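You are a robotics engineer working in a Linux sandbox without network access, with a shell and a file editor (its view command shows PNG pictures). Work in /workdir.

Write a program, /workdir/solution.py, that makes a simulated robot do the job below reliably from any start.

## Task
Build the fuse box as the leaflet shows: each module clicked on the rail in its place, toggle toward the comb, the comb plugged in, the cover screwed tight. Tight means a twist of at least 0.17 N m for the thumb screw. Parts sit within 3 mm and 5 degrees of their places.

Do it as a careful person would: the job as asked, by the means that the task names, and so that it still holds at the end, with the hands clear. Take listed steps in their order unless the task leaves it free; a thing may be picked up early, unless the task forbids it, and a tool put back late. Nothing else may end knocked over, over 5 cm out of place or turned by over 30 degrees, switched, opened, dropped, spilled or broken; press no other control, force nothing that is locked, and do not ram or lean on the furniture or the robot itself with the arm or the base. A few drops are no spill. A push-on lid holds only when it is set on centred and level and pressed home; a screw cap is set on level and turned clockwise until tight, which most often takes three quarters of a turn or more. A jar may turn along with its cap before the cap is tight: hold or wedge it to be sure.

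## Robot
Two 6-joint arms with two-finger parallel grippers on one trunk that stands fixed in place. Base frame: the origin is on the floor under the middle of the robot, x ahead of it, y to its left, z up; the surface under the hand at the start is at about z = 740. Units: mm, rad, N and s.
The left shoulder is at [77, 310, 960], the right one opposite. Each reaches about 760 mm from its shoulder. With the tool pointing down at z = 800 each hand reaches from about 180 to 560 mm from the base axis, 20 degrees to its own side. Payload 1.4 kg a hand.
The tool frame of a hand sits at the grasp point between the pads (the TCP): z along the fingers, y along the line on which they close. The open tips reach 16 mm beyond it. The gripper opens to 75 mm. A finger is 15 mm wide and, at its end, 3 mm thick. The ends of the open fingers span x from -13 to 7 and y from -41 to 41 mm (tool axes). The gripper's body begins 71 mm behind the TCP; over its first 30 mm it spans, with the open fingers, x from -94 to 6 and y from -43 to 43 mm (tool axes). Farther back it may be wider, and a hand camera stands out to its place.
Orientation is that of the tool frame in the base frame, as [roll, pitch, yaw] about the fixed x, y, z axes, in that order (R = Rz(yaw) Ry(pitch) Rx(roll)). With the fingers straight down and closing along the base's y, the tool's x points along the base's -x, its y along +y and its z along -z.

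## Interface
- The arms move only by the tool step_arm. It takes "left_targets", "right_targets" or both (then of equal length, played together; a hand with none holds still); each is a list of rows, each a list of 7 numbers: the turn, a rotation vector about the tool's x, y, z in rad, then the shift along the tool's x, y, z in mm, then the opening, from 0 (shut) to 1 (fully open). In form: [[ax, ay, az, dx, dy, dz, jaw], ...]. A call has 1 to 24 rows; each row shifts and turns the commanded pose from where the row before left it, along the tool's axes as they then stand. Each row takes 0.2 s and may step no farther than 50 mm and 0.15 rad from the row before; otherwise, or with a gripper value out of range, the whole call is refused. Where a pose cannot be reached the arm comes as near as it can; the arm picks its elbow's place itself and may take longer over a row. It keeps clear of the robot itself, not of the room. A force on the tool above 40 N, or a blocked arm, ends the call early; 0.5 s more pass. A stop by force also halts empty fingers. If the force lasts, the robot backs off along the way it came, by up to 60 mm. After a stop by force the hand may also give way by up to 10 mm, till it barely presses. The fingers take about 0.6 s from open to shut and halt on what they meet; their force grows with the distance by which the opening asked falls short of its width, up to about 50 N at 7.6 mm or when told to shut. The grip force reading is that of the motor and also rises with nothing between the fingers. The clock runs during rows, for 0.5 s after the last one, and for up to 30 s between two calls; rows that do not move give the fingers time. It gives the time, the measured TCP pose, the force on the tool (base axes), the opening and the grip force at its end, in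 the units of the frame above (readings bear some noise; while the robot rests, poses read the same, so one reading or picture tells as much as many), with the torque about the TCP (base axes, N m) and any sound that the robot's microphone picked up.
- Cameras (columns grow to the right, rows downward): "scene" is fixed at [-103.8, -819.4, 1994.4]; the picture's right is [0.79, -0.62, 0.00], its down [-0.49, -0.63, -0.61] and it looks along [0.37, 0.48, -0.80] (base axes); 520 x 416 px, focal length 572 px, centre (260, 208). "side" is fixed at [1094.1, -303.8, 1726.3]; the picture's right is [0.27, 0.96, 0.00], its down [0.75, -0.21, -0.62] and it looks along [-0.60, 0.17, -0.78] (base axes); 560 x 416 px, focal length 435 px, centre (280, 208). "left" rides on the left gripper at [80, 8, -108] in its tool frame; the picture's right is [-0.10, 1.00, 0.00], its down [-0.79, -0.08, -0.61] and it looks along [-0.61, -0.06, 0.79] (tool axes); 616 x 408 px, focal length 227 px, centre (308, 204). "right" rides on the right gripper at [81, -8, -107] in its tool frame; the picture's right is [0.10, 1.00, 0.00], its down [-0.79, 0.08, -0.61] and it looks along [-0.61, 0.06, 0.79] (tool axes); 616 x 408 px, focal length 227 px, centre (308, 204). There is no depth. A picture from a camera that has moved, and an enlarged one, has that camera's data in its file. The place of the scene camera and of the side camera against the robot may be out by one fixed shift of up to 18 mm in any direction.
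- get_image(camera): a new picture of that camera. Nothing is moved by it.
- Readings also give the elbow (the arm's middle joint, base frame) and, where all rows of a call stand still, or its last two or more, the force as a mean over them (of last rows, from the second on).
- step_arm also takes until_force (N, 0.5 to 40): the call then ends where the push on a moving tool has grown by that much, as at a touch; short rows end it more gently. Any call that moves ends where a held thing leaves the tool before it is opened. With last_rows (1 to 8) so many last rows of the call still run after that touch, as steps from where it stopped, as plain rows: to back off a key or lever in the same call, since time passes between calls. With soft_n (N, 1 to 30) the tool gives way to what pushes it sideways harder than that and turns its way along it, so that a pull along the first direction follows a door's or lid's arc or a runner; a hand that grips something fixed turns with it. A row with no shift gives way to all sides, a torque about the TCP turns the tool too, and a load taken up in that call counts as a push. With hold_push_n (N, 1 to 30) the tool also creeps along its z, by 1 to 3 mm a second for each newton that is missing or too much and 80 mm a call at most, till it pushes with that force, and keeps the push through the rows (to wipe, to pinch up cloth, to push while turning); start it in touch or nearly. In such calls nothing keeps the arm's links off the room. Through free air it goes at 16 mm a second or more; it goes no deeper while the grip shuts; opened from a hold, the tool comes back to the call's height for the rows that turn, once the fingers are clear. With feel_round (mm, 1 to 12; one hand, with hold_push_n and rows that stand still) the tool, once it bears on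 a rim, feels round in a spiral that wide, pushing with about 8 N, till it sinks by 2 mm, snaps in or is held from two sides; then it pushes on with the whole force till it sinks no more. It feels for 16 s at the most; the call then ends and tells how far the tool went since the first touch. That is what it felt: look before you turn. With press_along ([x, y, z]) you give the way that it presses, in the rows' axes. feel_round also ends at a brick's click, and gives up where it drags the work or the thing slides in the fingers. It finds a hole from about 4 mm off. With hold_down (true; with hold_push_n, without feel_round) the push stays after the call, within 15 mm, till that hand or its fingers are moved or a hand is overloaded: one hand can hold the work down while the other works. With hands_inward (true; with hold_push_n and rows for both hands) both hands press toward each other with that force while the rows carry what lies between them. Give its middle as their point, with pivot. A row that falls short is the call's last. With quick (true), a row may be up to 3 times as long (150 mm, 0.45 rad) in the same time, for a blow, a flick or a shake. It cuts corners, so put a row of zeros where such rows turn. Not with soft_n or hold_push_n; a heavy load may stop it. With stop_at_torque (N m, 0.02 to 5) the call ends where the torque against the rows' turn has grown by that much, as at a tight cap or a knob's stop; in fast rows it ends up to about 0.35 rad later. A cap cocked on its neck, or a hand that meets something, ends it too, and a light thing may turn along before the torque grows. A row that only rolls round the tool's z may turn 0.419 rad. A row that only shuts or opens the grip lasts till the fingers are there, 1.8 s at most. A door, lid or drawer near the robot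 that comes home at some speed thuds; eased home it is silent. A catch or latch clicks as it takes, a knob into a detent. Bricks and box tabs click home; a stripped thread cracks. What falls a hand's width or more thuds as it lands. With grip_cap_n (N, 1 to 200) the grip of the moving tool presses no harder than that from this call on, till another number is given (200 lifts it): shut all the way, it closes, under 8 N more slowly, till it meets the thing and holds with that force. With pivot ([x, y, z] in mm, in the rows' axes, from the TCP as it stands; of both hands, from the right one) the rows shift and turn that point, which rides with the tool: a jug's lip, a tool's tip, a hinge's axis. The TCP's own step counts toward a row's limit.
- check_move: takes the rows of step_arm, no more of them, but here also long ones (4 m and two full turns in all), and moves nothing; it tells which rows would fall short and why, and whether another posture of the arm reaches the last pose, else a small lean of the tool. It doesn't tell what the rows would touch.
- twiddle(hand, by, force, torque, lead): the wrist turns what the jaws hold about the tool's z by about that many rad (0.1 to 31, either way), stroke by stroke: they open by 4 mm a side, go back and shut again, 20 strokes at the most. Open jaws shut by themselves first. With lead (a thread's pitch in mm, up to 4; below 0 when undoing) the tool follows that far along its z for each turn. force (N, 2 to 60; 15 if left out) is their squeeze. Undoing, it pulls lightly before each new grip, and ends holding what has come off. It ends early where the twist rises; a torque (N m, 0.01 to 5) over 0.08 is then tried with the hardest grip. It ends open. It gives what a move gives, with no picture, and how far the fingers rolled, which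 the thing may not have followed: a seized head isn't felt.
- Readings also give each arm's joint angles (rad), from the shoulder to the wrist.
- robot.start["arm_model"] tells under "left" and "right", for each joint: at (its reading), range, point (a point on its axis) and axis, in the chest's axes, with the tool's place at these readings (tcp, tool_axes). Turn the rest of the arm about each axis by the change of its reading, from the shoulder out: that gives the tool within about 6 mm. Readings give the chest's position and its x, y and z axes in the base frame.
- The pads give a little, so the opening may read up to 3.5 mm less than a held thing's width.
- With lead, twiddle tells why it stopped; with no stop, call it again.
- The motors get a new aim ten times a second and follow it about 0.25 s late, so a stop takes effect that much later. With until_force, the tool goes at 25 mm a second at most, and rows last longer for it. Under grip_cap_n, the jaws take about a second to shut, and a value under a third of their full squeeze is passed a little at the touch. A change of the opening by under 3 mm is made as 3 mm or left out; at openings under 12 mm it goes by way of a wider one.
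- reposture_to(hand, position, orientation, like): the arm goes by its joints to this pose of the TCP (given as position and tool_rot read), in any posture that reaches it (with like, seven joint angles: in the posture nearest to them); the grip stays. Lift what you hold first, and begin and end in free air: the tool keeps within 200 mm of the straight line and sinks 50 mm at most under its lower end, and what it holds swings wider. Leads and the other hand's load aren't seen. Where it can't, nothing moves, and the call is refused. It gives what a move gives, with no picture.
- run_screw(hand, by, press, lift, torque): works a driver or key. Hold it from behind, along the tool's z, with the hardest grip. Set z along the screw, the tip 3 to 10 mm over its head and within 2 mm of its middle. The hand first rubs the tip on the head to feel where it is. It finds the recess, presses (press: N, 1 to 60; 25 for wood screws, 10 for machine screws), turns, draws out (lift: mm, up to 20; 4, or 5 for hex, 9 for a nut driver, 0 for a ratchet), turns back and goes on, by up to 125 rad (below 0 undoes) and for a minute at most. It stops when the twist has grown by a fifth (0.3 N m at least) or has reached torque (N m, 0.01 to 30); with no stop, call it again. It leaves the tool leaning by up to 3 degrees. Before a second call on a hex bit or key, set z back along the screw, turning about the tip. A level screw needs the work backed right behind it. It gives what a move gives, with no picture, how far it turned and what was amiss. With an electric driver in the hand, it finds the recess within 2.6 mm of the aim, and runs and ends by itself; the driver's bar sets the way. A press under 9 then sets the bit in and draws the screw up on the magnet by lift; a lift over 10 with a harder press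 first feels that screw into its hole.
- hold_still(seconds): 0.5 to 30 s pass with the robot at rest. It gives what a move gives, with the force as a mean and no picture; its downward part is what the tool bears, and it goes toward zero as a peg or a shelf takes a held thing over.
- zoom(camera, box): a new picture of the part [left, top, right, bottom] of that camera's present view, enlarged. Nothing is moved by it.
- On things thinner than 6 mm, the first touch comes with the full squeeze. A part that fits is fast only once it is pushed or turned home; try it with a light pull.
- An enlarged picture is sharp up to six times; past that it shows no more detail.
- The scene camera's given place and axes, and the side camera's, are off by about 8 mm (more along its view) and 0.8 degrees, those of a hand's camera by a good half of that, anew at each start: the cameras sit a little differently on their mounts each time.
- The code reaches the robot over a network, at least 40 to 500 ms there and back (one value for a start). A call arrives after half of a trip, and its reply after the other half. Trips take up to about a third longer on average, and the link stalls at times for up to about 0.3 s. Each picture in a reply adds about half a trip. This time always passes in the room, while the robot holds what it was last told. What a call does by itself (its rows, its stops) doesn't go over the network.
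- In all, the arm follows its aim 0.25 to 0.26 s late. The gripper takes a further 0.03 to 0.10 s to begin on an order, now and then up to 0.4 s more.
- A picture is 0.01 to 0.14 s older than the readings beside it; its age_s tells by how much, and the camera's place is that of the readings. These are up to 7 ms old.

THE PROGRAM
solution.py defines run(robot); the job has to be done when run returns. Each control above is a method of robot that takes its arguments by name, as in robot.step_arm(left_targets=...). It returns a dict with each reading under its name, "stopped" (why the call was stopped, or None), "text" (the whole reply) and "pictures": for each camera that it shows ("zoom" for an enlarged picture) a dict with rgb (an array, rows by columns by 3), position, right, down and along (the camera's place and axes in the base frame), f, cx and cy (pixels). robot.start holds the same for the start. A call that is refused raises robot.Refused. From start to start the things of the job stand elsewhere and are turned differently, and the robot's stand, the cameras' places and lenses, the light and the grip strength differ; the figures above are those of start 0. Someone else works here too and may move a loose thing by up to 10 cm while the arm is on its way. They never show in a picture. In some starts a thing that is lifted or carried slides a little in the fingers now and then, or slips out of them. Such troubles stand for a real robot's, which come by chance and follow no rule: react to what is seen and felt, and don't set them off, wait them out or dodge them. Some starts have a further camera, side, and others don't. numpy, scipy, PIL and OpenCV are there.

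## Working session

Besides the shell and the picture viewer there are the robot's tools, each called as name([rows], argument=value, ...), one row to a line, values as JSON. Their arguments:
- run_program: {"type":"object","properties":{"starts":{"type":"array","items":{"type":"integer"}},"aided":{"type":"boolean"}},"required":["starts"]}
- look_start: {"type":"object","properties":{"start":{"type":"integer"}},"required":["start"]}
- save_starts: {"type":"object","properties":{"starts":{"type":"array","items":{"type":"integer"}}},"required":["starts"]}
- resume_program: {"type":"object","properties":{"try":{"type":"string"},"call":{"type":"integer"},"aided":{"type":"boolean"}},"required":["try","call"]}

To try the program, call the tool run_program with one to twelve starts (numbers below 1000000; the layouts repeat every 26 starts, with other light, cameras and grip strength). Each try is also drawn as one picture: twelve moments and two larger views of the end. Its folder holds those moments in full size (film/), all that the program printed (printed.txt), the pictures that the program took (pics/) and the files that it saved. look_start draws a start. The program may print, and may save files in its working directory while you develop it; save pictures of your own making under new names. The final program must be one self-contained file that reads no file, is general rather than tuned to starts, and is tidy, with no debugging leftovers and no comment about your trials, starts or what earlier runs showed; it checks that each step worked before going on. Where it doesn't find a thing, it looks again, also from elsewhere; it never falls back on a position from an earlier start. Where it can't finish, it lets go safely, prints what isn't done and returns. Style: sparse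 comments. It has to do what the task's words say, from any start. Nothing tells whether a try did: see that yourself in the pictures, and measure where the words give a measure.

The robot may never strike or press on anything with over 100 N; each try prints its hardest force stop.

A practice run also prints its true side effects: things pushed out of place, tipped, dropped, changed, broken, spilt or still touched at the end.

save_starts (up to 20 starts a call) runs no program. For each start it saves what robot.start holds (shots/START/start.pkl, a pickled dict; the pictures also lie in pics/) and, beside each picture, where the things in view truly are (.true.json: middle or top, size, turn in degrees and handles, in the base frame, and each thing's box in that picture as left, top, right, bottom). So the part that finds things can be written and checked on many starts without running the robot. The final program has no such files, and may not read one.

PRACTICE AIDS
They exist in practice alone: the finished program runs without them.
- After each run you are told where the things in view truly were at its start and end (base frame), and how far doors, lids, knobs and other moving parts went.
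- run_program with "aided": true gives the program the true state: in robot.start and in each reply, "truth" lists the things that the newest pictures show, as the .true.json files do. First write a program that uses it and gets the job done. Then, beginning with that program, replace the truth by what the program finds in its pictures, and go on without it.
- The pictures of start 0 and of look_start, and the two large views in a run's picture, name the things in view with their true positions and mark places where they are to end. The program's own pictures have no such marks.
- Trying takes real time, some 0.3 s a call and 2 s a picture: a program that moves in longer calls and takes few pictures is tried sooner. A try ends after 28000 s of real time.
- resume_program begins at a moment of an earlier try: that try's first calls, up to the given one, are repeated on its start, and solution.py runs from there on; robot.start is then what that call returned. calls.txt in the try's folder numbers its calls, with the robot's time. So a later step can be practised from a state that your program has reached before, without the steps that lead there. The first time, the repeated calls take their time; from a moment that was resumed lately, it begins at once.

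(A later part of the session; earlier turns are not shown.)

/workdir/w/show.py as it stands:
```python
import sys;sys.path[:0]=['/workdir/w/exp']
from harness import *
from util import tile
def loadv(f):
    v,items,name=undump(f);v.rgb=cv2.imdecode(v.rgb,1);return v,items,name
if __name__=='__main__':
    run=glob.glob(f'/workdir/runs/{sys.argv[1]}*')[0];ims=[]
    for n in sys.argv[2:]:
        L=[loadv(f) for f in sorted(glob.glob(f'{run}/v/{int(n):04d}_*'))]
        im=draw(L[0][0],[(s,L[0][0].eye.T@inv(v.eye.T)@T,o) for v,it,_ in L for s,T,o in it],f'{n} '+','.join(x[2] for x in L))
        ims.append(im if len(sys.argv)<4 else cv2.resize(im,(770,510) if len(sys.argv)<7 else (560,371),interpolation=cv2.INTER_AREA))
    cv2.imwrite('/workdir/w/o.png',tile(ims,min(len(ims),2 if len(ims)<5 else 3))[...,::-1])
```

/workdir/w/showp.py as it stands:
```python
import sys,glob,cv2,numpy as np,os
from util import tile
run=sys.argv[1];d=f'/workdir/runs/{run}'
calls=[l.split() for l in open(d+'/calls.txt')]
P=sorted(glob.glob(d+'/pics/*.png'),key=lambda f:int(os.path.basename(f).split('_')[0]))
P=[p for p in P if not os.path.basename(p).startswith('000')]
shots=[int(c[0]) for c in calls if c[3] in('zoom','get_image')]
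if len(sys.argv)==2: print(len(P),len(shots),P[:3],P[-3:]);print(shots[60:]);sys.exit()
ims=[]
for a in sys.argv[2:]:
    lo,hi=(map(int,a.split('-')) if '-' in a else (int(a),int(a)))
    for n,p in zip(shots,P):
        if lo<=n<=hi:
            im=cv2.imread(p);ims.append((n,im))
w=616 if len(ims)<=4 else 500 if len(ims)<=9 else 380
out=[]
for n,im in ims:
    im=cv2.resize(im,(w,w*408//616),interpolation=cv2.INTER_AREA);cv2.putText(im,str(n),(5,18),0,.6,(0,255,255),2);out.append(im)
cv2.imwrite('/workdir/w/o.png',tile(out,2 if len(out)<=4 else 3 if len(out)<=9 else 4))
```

```bash
cd /workdir/w; cat src/f_scene.py
```

```text
from e_arm import *

# ---------------------------------------------------------------- what is where

ANY_WAY = ([rot(X * a * DEG) @ rot(Y * b * DEG) for a in range(-90, 91, 30) for b in np.linspace(0, 360, 1 + int(11.9 * math.cos(a * DEG)), False)],
           [rot(X * a * DEG) for a in (25, 50, 70, 115, 150)])
CLEAR, FAINT = 0.3, 0.18  # how well a part has to show from close by, as a rule and in bad light


class Thing:
    """mark: a paint that gives it away, where that lies, and its least and greatest area;
    rests: the ways it can lie, as turns about x and y, likeliest first; spins: its symmetry about z;
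    twin: the axis of a half turn after which it looks much the same; goal: its place in the box."""

    def __init__(self, name, shape, mark=None, rests=((0, 0),), spins=1, twin=None, goal=None, weight=0.0):
        self.name, self.shape, self.mark, self.goal, self.weight = name, shape, mark, goal, weight
        self.rests = [rot(X * a * DEG) @ rot(Y * b * DEG) for a, b in rests]
        self.spins = [turn(Z * 2 * math.pi * k / spins) for k in range(spins)]
        self.twin = None if twin is None else turn(twin * math.pi, (0, HANDLE_Y, 0) if shape is COMB else shape.middle)
        self.T, self.last, self.fast, self.seated = None, None, False, False
        self.shunned, self.missed, self.blind, self.hunches, self.clarity = [], [], [], [], CLEAR

    def lose(self, T):
        self.T, self.last = None, apply(T, self.shape.middle)

    def refuted(self, T):
        """What counts against a pose because the fingers have found nothing there."""
        middle = apply(T, self.shape.middle)
        alike = [np.linalg.norm(apply(U, self.shape.middle) - middle) < 15 and min(gap(U @ S, T)[1] for S in self.spins) < 25 * DEG
                 for U in self.missed]
        return 0.1 * min(2, sum(alike))

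    def turns(self, rest):
        """Distinct orientations in one way of lying, a few millimetres apart."""
        full = 2 * math.pi / (len(self.spins) if abs(rest[2, 2]) > 0.99 else 1)
        steps = math.ceil(full / max(7 * DEG, min(30 * DEG, 9 / self.shape.radius)))
        return [rot(Z * full * k / steps) @ rest for k in range(steps)]

    @property
    def middle(self):
        return apply(self.T, self.shape.middle)

    def resting(self, R, xy, level=TABLE):
        middle = R @ self.shape.middle
        return pose((xy[0] - middle[0], xy[1] - middle[1], level - (self.shape.corners @ R[2]).min()), R)

    def reversal(self, view, T, others=()):
        """How much better a view shows the part's black pieces, or the comb's copper, if it is turned round."""
        if self.twin is None:
            return 0.0
        if self.shape is COMB:
            _, y, z = apply(inv(T), view.eye.T[:3, 3])
            own, turned = (copper(view, Outline(view, COMB, U, others)) for U in (T, T @ self.twin))
            return turned - own if abs(y) < z and abs(turned - own) > 0.4 else 0.0
        uv = view.project(apply(T, self.shape.corners))
        grid = np.stack(np.meshgrid(*np.linspace(uv.min(axis=0), uv.max(axis=0), 48).T), axis=-1).reshape(-1, 2)
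        grid = grid[view.inside(grid)]
        if not len(grid):
            return 0.0
        rays, black = view.rays(grid), []
        for U in (T, T @ self.twin):
            back = inv(U) @ view.eye.T
            depth, paint, _ = self.shape.cast(back[:3, 3], rays @ back[:3, :3].T, faces=True)
            black.append((paint == PAINT["black"]) & ~view.hidden(rays / np.maximum(depth, 1e-4)[:, None], others))
        light = view.sample(grid[:, None])[:, 0].max(axis=1) + 15
        own, turned = light[black[0] & ~black[1]], light[black[1] & ~black[0]]
        if min(len(own), len(turned)) < 4:
            return 0.0
        return math.log(np.median(own) / np.median(turned)) * min(1.0, min(len(own), len(turned)) / 25)

    def is_reversed(self, view, T, others=()):
        return self.reversal(view, T, others) > 0.3

    def flattened(self, T):
        """The pose turned to lie flat, if it nearly does."""
        up = max((R[2] @ S[:3, :3] for R in self.rests for S in self.spins), key=lambda v: v @ T[2, :3])
        if angle_between(up, T[2, :3]) > 11 * DEG:
            return None
        return turn(rotvec(swing(T[:3, :3] @ up, Z)), apply(T, self.shape.middle)) @ T


class Calibration:
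    """Kalman filter over the joint offsets and camera tilts of both arms, with the box as the landmark."""

    SPREAD = np.array([15, 30, 30, 40, 30, 40, 6, 6, 6]) / 1000
    JITTER = np.array([1.5, 1.5, 2.0, 2.0, 2.0, 2.0]) / 1000

    def __init__(self, arms, box):
        self.arms, self.box = arms, box
        self.P = np.diag(np.concatenate([self.SPREAD, self.SPREAD, [0, 0, 0]]) ** 2)
        self.forget_box()

    def forget(self, first, spread):
        part = slice(first, first + len(spread))
        self.P[part], self.P[:, part] = 0, 0
        self.P[part, part] = np.diag(spread) ** 2

    def forget_box(self):
        self.forget(18, [80, 80, 0.5])

    def slopes(self, view, point):
        """How a point that is fixed to the camera moves with each unknown of its arm."""
        places, axes, T = view.arm.kin.chain(view.joints + view.arm.offset)
        places, axes = np.vstack([places] + [T[:3, 3]] * 3), np.vstack([axes, T[:3, :3].T])
        return np.vstack([np.cross(axes, point - places).T, axes.T])

    def doubt(self, view, point):
        own = 9 * self.arms.index(view.arm)
        J = self.slopes(view, point)[:3]
        return math.sqrt(np.trace(J @ self.P[own:own + 9, own:own + 9] @ J.T))

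    def correct(self, view, seen, clear):
        """Takes in where a view shows the box. A surprise means that the box has moved or, failing that,
        that the view is misread or, if it is clear, that the arm's offsets are wrong."""
        arm, box, own = view.arm, self.box, 9 * self.arms.index(view.arm)
        relative, about = inv(view.eye.T) @ seen.T, shift(*seen.about)
        self.P[own:own + 6, own:own + 6] += np.eye(6) * 0.0005 ** 2
        offset, mount, place, d = arm.offset, arm.mount, box.T, np.zeros(21)
        for k in range(3):
            T = view.eye.T @ relative @ about
            J, H = self.slopes(view, T[:3, 3]), np.zeros((6, 21))
            H[:, own:own + 9], H[[0, 1, 5], [18, 19, 20]] = -J, 1
            noise = seen.covariance + (J[:, :6] * self.JITTER ** 2) @ J[:, :6].T + np.diag([0.4] * 3 + [0.003] * 3) ** 2
            error = pose_error(T, box.T @ about) + H @ d
            S = np.linalg.inv(H @ self.P @ H.T + noise)
            if k == 0 and error @ S @ error / 6 > 12:
                print("surprise", math.sqrt(error @ S @ error / 6))
                kept = self.P.copy()
                self.forget_box()
                if error @ np.linalg.solve(H @ self.P @ H.T + noise, error) / 6 > 10:
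                    self.P = kept
                    if not clear:
                        return
                    self.forget(own, 2 * self.SPREAD)
                S = np.linalg.inv(H @ self.P @ H.T + noise)
            gain = self.P @ H.T @ S
            d = gain @ error
            arm.offset, arm.mount = offset + d[own:own + 6], turn(d[own + 6:own + 9]) @ mount
            box.T = shift(d[18], d[19]) @ turn(Z * d[20], apply(place, seen.about)) @ place
            arm.aim_view(view)
        other, d = self.arms[1 - own // 9], d[9 - own:18 - own]
        other.offset, other.mount = other.offset + d[:6], turn(d[6:]) @ other.mount
        self.P = self.P - gain @ H @ self.P
        self.P = (self.P + self.P.T) / 2


def levelled(T):
    return pose((*T[:2, 3], TABLE), rot(Z * heading(T[:3, 0])))


def edge_on(view, shape, T):
    """Whether a camera is too low over the cover to tell where it is."""
    return shape is COVER and apply(inv(T), view.eye.T[:3, 3])[2] < COVER_TOP + 30


def lengthwise(view, shape, T, others):
    """The comb looks much the same a few pins along, and the cover anywhere along its length.
    Returns the shift that accounts for clearly more of their edges, or 0."""
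    if shape not in (COMB, COVER):
        return 0
    found = {x: evidence(view, shape, T @ shift(x=x), others) for x in (PITCH * np.arange(-3, 4) if shape is COMB else range(-60, 61))}
    best, own = max(found, key=found.get), max(v for x, v in found.items() if abs(x) < 3)
    return best if found[best] > (1.05 * own + 5 if shape is COMB else own + 12) else 0


def shifted_guesses(view, shape, T, mm, turns, others):
    """Poses near T, best first, that a coarse search over shifts and turns suggests."""
    middle = apply(T, shape.middle)
    finder = Finder(view, shape, middle, mm)
    found = [finder.slide(turn(Z * deg * DEG, middle) @ T, others) for deg in turns]
    return [T for _, T in sorted(found, key=lambda f: -f[0])]


class Scene:
    def __init__(self, robot):
        self.arms = [Arm(robot, "left"), Arm(robot, "right")]
        self.box = Thing("box", BOX)
        self.boards = [Thing("breaker board", BREAKER_BOARD), Thing("cover board", COVER_BOARD)]
        self.bars = [Thing(c + " bar", BARS[c], (c, (0, 0, 18), 250, 3200), ((0, 0), (90, 0), (180, 0), (0, 90)), 2, X,
                           shift(e * SOCKET_X, SOCKET_Y, FLOOR)) for c, e in (("blue", -1), ("green", 1))]
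        sides, ends = ((0, 90), (0, -90)), ((90, 0), (-90, 0))
        self.module = Thing("earth leakage module", MODULE, ("white", (0, 0, 32), 1200, 11000), sides + ((0, 0),) + ends,
                            twin=Z, goal=shift(-3 * PITCH, RAIL_Y, SEAT), weight=1.5)
        self.breakers = [Thing(c + " breaker", BREAKERS[c], (c, (0, 0, 66), 100, 2200), ((0, 0),) + sides + ends,
                               twin=Z, goal=shift((k - 1.5) * PITCH, RAIL_Y, SEAT), weight=0.8) for k, c in enumerate(RATINGS)]
        self.comb = Thing("comb", COMB, ("black", (0, -10, 17), 350, 3800), ((90, 0), (0, 0), (-133, 0), (35, 0)),
                          twin=Z, goal=shift(PITCH / 2, RAIL_Y + PIN_Y, SEAT + SHOULDER - PIN_HOLE))
        self.cover = Thing("cover", COVER, ("yellow", (-85, 56, COVER_TOP), 70, 600),
                           goal=shift(0, 0, LID - COVER_TOP), weight=2.0)
        self.screws = [Thing("thumb screw", SCREW, ("black", (0, 0, 24), 170, 1000), ((0, 0), (180, 0), (90, 0)), 12,
                             goal=shift(e * POST_X, 0, LID - SHAFT)) for e in (-1, 1)]
        self.parts = self.bars + [self.module] + self.breakers + [self.comb, self.cover] + self.screws
        self.things = [self.box] + self.boards + self.parts
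        self.calibration = Calibration(self.arms, self.box)
        self.assembly = BOX

    def place_of(self, thing):
        for arm in self.arms:
            if arm.part is thing:
                return arm.T @ arm.grasp
        return self.box.T @ thing.goal if thing.seated else thing.T

    def solids(self, without=(), swell=0.0):
        known = [t for t in self.things if t not in without and self.place_of(t) is not None]
        return [(t.shape, self.place_of(t), swell) for t in known] + [(TRUNK, np.eye(4), swell)]

    def seat(self, thing, seated=True):
        """Counts a part as belonging to the box, by which the box is then seen too."""
        thing.seated = seated
        solids = BOX.solids + [s.moved(t.goal) for t in self.parts if t.seated for s in t.shape.solids]
        if self.cover.seated:
            solids = [s for s in solids if (np.abs(s.corners).max(axis=0) > (129, 84, LID - 1)).any()]
        self.assembly = Shape(solids)

    def loose(self, swell, without=()):
        return self.solids([self.box, *without] + [t for t in self.parts if t.seated], swell)

    def fit_box(self, view, T, mm, others):
        for reach in (mm, 4):
            guess = Guess(T, 20, 5, BOX.middle)
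            fit([(view, self.assembly, guess, others)], reach)
            T = guess.T
        score, count = agreement(view, self.assembly, T, others)
        return score * (count > 60), guess

    def see_box(self, view, mm=6.0, least=0.35):
        """Fits the box in a view and updates the calibration. Returns the box's pose as that view shows it."""
        box, others = self.box, self.loose(2.0)
        best, seen = 0.0, None
        for mm in (max(mm, min(60, 2.5 * self.calibration.doubt(view, box.middle))), 45):
            tries = shifted_guesses(view, self.assembly, box.T, mm, (0, -4, 4), others)[:2] + [box.T] if mm > 9 else [box.T]
            best, seen = max([(best, seen)] + [self.fit_box(view, T, min(mm, 12), others) for T in tries], key=lambda f: f[0])
            if best > 0.47:
                break
        if best < least:
            print("box not seen", best)
            return None
        relative = inv(view.eye.T) @ seen.T
        print("box", view.arm.name, round(best, 2), "off", pose_error(seen.T, box.T) * [1, 1, 1, 1000, 1000, 1000])
        self.calibration.correct(view, seen, best > 0.5)
        return view.eye.T @ relative

    def ground(self, points, margin=2.0):
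        """The height of the table, a board or the box under each point."""
        floor = np.full(len(points), TABLE)
        inner = (COVER.high[:2], LID) if self.cover.seated else (COVER.high[:2] - 4, FLOOR)
        for thing, half, height in [(t, t.shape.high[:2], BOARD) for t in self.boards] + [(self.box, BOX.high[:2], BASE), (self.box, *inner)]:
            if thing.T is not None:
                floor[np.all(np.abs(apply(inv(thing.T), points)[:, :2]) < half - margin, axis=1)] = TABLE + height
        return floor

    def put_on_ground(self, thing):
        points = apply(thing.T, thing.shape.skin)
        sunk = (self.ground(points) - points[:, 2]).max()
        if abs(sunk) < 6:
            thing.T = shift(z=sunk) @ thing.T

    def sinking(self, thing, T):
        """What counts against the pose of a screw that reaches into the ground: from above, both its ends look alike."""
        if thing.shape is not SCREW:
            return 0.0
        if self.cover.seated and any(gap(self.box.T @ screw.goal @ shift(z=5.5), T)[0] < 5 for screw in self.screws):
            return 0.0
        points = apply(T, SCREW.corners)
        return 0.04 * max(0.0, (self.ground(points, 8) - points[:, 2]).max() - 5)

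    def dropped(self, thing, T, eye):
        """The pose moved along the line of sight until it rests on the table or a board."""
        ray, moved = apply(T, thing.shape.middle) - eye, T
        for _ in range(2):
            points = apply(moved, thing.shape.skin)
            floor = self.ground(points, 6) if thing in self.parts else TABLE
            moved = shift(*ray * (floor - points[:, 2]).max() / min(ray[2], -20)) @ moved
        return moved if abs(moved[2, 3] - T[2, 3]) < 18 else T

    def fit_resting(self, view, thing, T, mm, others):
        """Fits a thing that may lean, and takes it to lie flat unless that fits worse."""
        shape, eye, score = thing.shape, view.eye.T[:3, 3], 0.0
        if thing in self.parts:
            free = Guess(self.dropped(thing, T, eye), (15, 15, 4), (5, 5, 12), shape.middle)
            fit([(view, shape, free, others)], mm)
< truncated lines 282-352 >
...               guess.weight[:3, :3] += np.outer(ray, ray) / 0.25 ** 2
                if by_handle:  # seen from above, its height and lean do not show
                    guess.weight[:3, :3] += np.outer(T[:3, 2], T[:3, 2]) / 0.01 ** 2
                    guess.weight[3:, 3:] += T[:3, :2] @ T[:3, :2].T / (0.01 * DEG) ** 2
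                fit([(own, shape, guess, others)], reach)
                T = guess.T
            found.append((agreement(own, shape, T, others)[0] - penalty, T))

        for mm, slid in ((3, 0), (8, 0), (6, 7), (6, 13))[:2 if by_handle else 4]:
            if mm == 3 or max(f[0] for f in found) < (0.3 if shape is SCREW else 0.45 if slid else 1.0):
                attempt(shift(*-slid * arm.T[2, :3]) @ arm.grasp, mm, (mm + 2 * slid) / 500)
        score, T = max(found, key=lambda f: f[0])
        if x := lengthwise(own, shape, T, others):
            attempt(T @ shift(x=x), 8 if shape is COMB else 3, 0)
            score, T = found[-1]
        print("held", arm.part.name, before, score, pose_error(T, arm.grasp) * [1, 1, 1, 57, 57, 57])
        if score > 0.28:
            arm.grasp = T

    @staticmethod
    def see_offered(view, back, T, mm):
        """Fits a part that one hand holds out to the other, together with each hand's fingers in the other's view.
        Returns the score and the part's pose."""
        taker, giver, shape = view.arm, back.arm, back.arm.part.shape
        M, hand, tips = inv(giver.mount) @ giver.grasp, inv(giver.mount), fingers(taker.width)
        holder = Shape([s.moved(hand) for s in fingers(giver.width).solids])
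        offer = Shape([s.moved(M) for s in shape.solids] + holder.solids)

        def sights(eye, part=None):
            back.eye, own, other = eye, [(PALM, eye.T @ hand, 2.0)], [(PALM, taker.T, 2.0)]
            held = [(shape, part.T if part else eye.T @ M, 1.0)]
            if part is None:
                return [(view, offer, eye, own), (back, tips, Guess(taker.T), held + other)]
            return [(view, shape, part, own + [(holder, eye.T, 1.0)]), (back, tips, Guess(taker.T), held + other),
                    (view, holder, eye, held + own), (back, shape, part, other + [(tips, taker.T, 1.0)])]

        def attempt(reaches, *guesses):
            for reach in reaches:
                fit(sights(*guesses), reach)
            scores = [agreement(v, s, guess.T, others)[0] for v, s, guess, others in sights(*guesses)]
            return scores[0] + 0.5 * sum(scores[1:]), scores, [guess.T for guess in guesses]

        expected, about = T @ inv(M), apply(M, shape.middle)
        starts = [expected] + (shifted_guesses(view, offer, expected, mm, (0,), []) if mm > 6 else [])
        rigid = max((attempt((min(mm, 8), 3), Guess(expected, 5, 2, about, start)) for start in starts), key=lambda f: f[0])[2][0]
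        found = [attempt((6, 2), Guess(rigid, 5, 2, about), Guess(rigid @ M, 6, 4, shape.middle, rigid @ shift(*depth * unit(about)) @ M))
                 for depth in (0, -7, 7, -14)]
        _, scores, (back.eye.T, seen) = max(found, key=lambda f: f[0])
        giver.grasp = giver.mount @ inv(back.eye.T) @ seen
        snap(view, [(shape, seen, []), (holder, back.eye.T, [])], "offered")
        snap(back, [(tips, taker.T, []), (shape, seen, [])], "offered")
        print("offered", *scores, pose_error(seen, T) * [1, 1, 1, 57, 57, 57], pose_error(seen, back.eye.T @ M) * [1, 1, 1, 57, 57, 57])
        return max(scores[0], min(scores[1:])), seen

    def search(self, view, thing, uv, mm, others, rests, level=TABLE + 6):
        """For each way of lying, the best pose of a thing whose mark shows near a pixel, with its score."""
        shape, point, tries = thing.shape, thing.mark[1], []
        finder = Finder(view, shape, view.on_level(uv, level + point[2]), mm)
        for rank, rest in enumerate(rests):
            for R in thing.turns(rest):
                T = thing.resting(R, (0, 0), level)
                mark = apply(T, point)
                score, T = finder.slide(shift(*view.on_level(uv, mark[2]) - mark) @ T, others)
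                tries.append((score, rank, T))
        tries.sort(key=lambda t: -t[0])
        found = []
        for rank in [r for r in range(len(rests)) if r < len(thing.rests) or r in list(dict.fromkeys(t[1] for t in tries))[:8]]:
            own = [T for score, r, T in tries if r == rank and score > max(0.04, (0.75 if rank else 0.55) * tries[0][0])]
            fits = [self.fit_resting(view, thing, T, np.clip(shape.radius / 8, 3, 14), others) for T in own[:2 if rank else 4]]
            for _, T in sorted(fits, key=lambda f: -f[0])[:1 if rank else 2]:
                score, T = self.fit_resting(view, thing, T, 3, others)
                if 0.2 < score < 0.45:
                    score, T = self.fit_leaning(view, thing, T, others)
                found.append((score - thing.refuted(T) / 2, 0.04 * min(rank, 2) + thing.refuted(T), T))
        return found

    def sightings(self, views, thing, others):
        """Patches that may be a thing's mark and that no known thing accounts for, the best seen first."""
        paint, point, least, most = thing.mark
        known = [(s, T, 3.0) for s, T, _ in others if s not in (BREAKER_BOARD, COVER_BOARD)]
        out = []
        for view in views:
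            for uv, area in view.blobs(paint):
                p = view.on_level(uv, TABLE + 6 + point[2])
                scale, ray = view.scale(p), unit(p - view.eye.T[:3, 3])
                if not (120 < p[0] < 800 and abs(p[1]) < 740 and least < area / scale ** 2 < most):
                    continue
                if view.inside(uv) and not view.hidden(1.5 * apply(inv(view.eye.T), [p]), known)[0]:
                    rim = view.project(p + min(thing.shape.radius, 110) * np.array([X, -X, Y, -Y, 0.5 * Z, 0 * Z]))
                    shown = view.inside(rim) & ~view.hidden(view.rays(rim) * 400, [])
                    out.append((min(scale, 2.4) * ray[2] ** 2 * shown.mean() ** 2, view, uv, p))
        return sorted(out, key=lambda s: -s[0])

    @staticmethod
    def shown_at(view, thing, others, T=None):
        """The pose of a thing as one view shows it."""
        guess = Guess(thing.T if T is None else T, (5, 5, 3), 0.8, thing.shape.middle)
        fit([(view, thing.shape, guess, others)], 7)
        return guess.T

    def support(self, views, thing, T, others):
        """How well all views together bear out a pose."""
        total, weight = 0.0, 0.35
        for view in views:
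            outline = Outline(view, thing.shape, T, others)
            if outline.count > 15:
                score, count = agreement(view, thing.shape, self.shown_at(view, thing, others, T), others)
                share = min(1.0, count / 120) * min(1.0, view.scale(T[:3, 3]) / 1.7) * outline.shown
                share *= view.inside(view.project(apply(T, thing.shape.skin))).mean()
                total, weight = total + share * score, weight + share
        return total / weight - self.sinking(thing, T)

    def weigh(self, views, thing, found, others):
        """The pose among those found in one view that all views bear out best, with its score."""
        top = max((score for score, _, _ in found), default=0)
        return max([(self.support(views, thing, T, others) - penalty, T) for score, penalty, T in found
                    if score > max(0.23, top - 0.1) and clearance([(thing.shape, shift(z=4) @ T)], others) > -5],
                   key=lambda f: f[0], default=(0.0, None))

    def accept(self, views, thing, score, T, others):
        if score > 0.2:
            thing.T = T
            if thing.twin is not None and sum(thing.reversal(view, self.shown_at(view, thing, others), others) for view in views) > 0.1:
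                thing.T = thing.T @ thing.twin
        elif score > 0.11:
            thing.hunches.append((score, T))
        print("detect", thing.name, round(score, 2), T is not None and (apply(T, thing.shape.middle), T[2, :3]))
        return score

    def detect(self, views, thing, rests=None):
        """Finds a part in any of the views. Returns how well they show it."""
        others, best, tried = self.solids([thing], 1.0), (0.0, None), []
        for _, view, uv, p in self.sightings(views, thing, others)[:16]:
            near = [v for v, q in tried if np.linalg.norm(p - q) < 32]
            if view in near or len(near) > 2:
                continue
            tried.append((view, p))
            found = self.search(view, thing, uv, 16, others, rests or thing.rests)
            best = max(best, self.weigh(views, thing, found, others), key=lambda f: f[0])
            if best[0] > 0.42:
                break
        return self.accept(views, thing, *best, others)

    def rummage(self, views, thing):
        """Finds a part that has fallen and may lie any way round, also in the box or on other things."""
        others = self.solids([thing], 1.0)
        best = (0.0, None) if thing.T is None else (self.support(views, thing, thing.T, others) + 0.02 - thing.refuted(thing.T), thing.T)
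        around = thing.last + np.array(list(itertools.product((-45, 0, 45), (-45, 0, 45), [0])))
        tops = [apply(T, s.corners)[:, 2].max() for s, T, _ in others
                if s is not TRUNK and s.distance(apply(inv(T), around * [1, 1, 0] + [0, 0, TABLE + 60]), 30).min() < 25]
        levels = [self.ground(around).max() + 5] + [top - 12 for top in [max(tops, default=0)] if top > self.ground(around).max() + 35]
        tries = [(view, uv, 20, TABLE + 10) for _, view, uv, _ in self.sightings(views, thing, others)[:3]]
        tries += [(view, view.project([*thing.last[:2], level + 15]), 85, level) for view in views[:3] for level in levels]
        for view, uv, mm, level in tries:
            if best[0] < 0.42 and view.inside(uv):
                found = self.search(view, thing, uv, mm, others, thing.rests + ANY_WAY[thing.shape is SCREW], level)
                best = max(best, self.weigh(views, thing, found, others), key=lambda f: f[0])
        return self.accept(views, thing, *best, others)

    def recheck(self, view, near):
        """Forgets the loose parts near a place that a view should show and does not."""
        for thing in self.parts:
            if thing.T is not None and self.place_of(thing) is thing.T and not thing.fast:
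                others = self.solids([thing], 1.0)
                outline = Outline(view, thing.shape, thing.T, others)
                if np.linalg.norm((thing.middle - near)[:2]) < 190 and outline.count > 50 and outline.shown > 0.5:
                    score = agreement(view, thing.shape, self.shown_at(view, thing, others), others)[0]
                    if score < thing.clarity and not self.track(view, thing, 12):
                        thing.lose(thing.T)

    def sweep(self, views, thing, near, facing, others):
        """The likeliest poses, view by view, of a large thing that stands on the table near a place."""
        near = np.array([*near[:2], TABLE + BOARD])
        for view in views:
            if view.inside(view.project(near), -100):
                finder = Finder(view, thing.shape, near, 50)
                tries = [finder.slide(thing.resting(rot(Z * (facing + deg * DEG)), near[:2] + (x, y)), others)
                         for x, y, deg in itertools.product((-80, 0, 80), (-80, 0, 80), range(-20, 21, 5))]
                for _, T in sorted(tries, key=lambda f: -f[0])[:4]:
                    yield view, T

    def detect_box(self, views):
        best = 0.35
        for near in itertools.product((620, 400), (0, -200, 200)):
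            for view, T in self.sweep(views, self.box, near, -math.pi / 2, []):
                score, guess = self.fit_box(view, T, 14, [])
                if score > best:
                    best, self.box.T = score, levelled(guess.T)
            if self.box.T is not None:
                break
        print("detect box", round(best, 2))

    def detect_board(self, views, board, near):
        others = self.solids([board], 1.0)
        found = [self.fit_resting(view, board, self.fit_resting(view, board, T, 14, others)[1], 5, others)
                 for view, T in self.sweep(views, board, near, heading(self.box.T[:3, 0]), others)]
        found = [(self.support(views, board, T, others), T) for _, T in sorted(found, key=lambda f: -f[0])[:6]]
        score, T = max(found, key=lambda f: f[0], default=(0, None))
        if score > 0.15:
            board.T = levelled(T)
        print("detect", board.name, round(score, 2))

    def refine(self, views, thing):
        """Fits a known part anew in the view that shows it best."""
        others = self.solids([thing], 1.0)
        self.track(max(views, key=lambda v: Outline(v, thing.shape, thing.T, others, most=2000).count), thing)

    def balance(self, views):
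        """Takes the colour cast out of each camera, by the white floor of the box."""
        floor = apply(self.box.T, list(itertools.product(range(-95, 96, 5), (-60, -50, -40, 15, 22), [FLOOR])))
        for arm in self.arms:
            own, colours = [v for v in views if v.arm is arm], [np.zeros((0, 3))]
            for view in own:
                uv = view.project(floor)
                uv = uv[view.inside(uv) & ~view.hidden(apply(inv(view.eye.T), floor), [])].astype(int)
                colours.append(view.rgb[uv[:, 1], uv[:, 0]])
            colours = np.vstack(colours)
            colours = colours[colours.max(axis=1) < 240]
            if len(colours) > 40:
                white = np.median(colours, axis=0)
                arm.gains = np.array([0.96, 1.005, 1.035]) * white.mean() / white
            for view in own:
                view.balance(arm.gains)

    def calibrate(self, views):
        """Takes in the clearest sights of the box first, since a poor one may be a false fit."""
        waiting = list(views)
        for least in (0.47, 0.37):
            for view in list(waiting):
                view.arm.aim_view(view)
                if not view.inside(view.project(self.box.middle), -50) or self.see_box(view, 15, least) is not None:
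                    waiting.remove(view)
        for view in views:
            view.arm.aim_view(view)

    def detect_all(self, views):
        """Looks for everything that is not yet known."""
        tall = [t for t in [self.cover] + self.breakers if t.T is None]
        for thing in tall:
            self.detect(views, thing, thing.rests[:1])
        for board, on_it in zip(self.boards, (self.breakers, [self.cover])):
            middles = [t.middle for t in on_it if t.T is not None]
            if board.T is None and middles:
                self.detect_board(views, board, np.mean(middles, axis=0) + 50 * (Y if len(on_it) == 1 else X))
        for thing in tall:
            if thing.T is not None:
                self.refine(views, thing)
        for thing in self.parts:
            if thing.T is None:
                self.detect(views, thing, thing.rests[:2] if thing in self.bars else None)
```

```bash
cd /workdir/w; python3 showp.py 054_start82 73-86; cp o.png o1.png; python3 show.py 055_start82 86 >/dev/null; ls ../runs/055_start82/v | head -40; sed -n 50,140p ../runs/055_start82/log.txt | grep -n "box" | cut -c1-200
```

```text
0019_box.pkl
0026_box.pkl
0041_box.pkl
0041_track_blue_breaker.pkl
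0041_track_orange_breaker.pkl
0041_track_red_breaker.pkl
0041_track_yellow_breaker.pkl
0049_box.pkl
0056_box.pkl
0063_track_cover.pkl
0071_box.pkl
0073_box.pkl
0075_box.pkl
0077_box.pkl
0082_box.pkl
0084_box.pkl
0086_box.pkl
0092_track_earth_leakage_module.pkl
0095_track_earth_leakage_module.pkl
0097_track_earth_leakage_module.pkl
0108_held.pkl
0112_held.pkl
0125_track_earth_leakage_module.pkl
0129_track_comb.pkl
0131_track_comb.pkl
0142_held.pkl
0146_held.pkl
0156_track_comb.pkl
0159_track_thumb_screw.pkl
0161_track_thumb_screw.pkl
0171_held.pkl
0174_held.pkl
0187_track_thumb_screw.pkl
0189_box.pkl
0202_box.pkl
0207_box.pkl
0209_box.pkl
0222_box.pkl
0226_around_breaker_board.pkl
0226_track_blue_bar.pkl
7:[125] box at [ 668.1 -125.3] -90.45 station [335.  40.]
18:[156] box at [ 668.1 -125.3] -90.45 station [335.  40.]
29:[187] box at [ 668.1 -125.3] -90.45 station [335.  40.]
30:[189] box right 0.64 off [-0.3  0.3  1.5  5.6 -0.5  0.7]
31:[193] box wall 4.6
32:[202] box right 0.67 off [ -3.3  -3.3   3.8  13.1   4.8 -10.2]
33:[202] box at [340.   16.8] -93.38 station [335.  40.]
34:[207] box not seen 0.28
35:[207] box at [340.   16.8] -93.38 station [335.  40.]
36:[209] box left 0.66 off [ -4.4  -0.4  31.6 -29.6 -27.2   6.3]
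38:[213] box wall 3.4
39:[222] box left 0.68 off [ 1.6 -4.7  2.1 -0.8 -4.4 -3.2]
40:[222] box at [334.4  26. ] -92.35 station [335.  40.]
53:[247] box left 0.66 off [-2.8 11.1 -3.6  7.2 14.8  2.8]
55:[254] box left 0.65 off [-1.2  1.1 -0.9  7.1  8.4 -0.5]
58:[260] box left 0.63 off [-0.9  0.7 -0.6  4.   0.2  0.2]
61:[262] box left 0.62 off [-0.7  0.6 -0.6  3.   2.7  0.6]
64:[264] box left 0.62 off [-0.5  0.5 -0.5  2.6  3.6  0.7]
73:[273] box left 0.62 off [ 0.4  0.  -2.1 -4.6  5.7  4.7]
76:[278] box left 0.61 off [ 0.3 -0.1  0.8  2.  -7.2 -3. ]
85:[287] box left 0.62 off [ 0.3  0.2 -1.8 -3.2  2.   3.6]
88:[292] box left 0.62 off [-0.   0.7  1.2  4.2 -4.4 -2.2]
```

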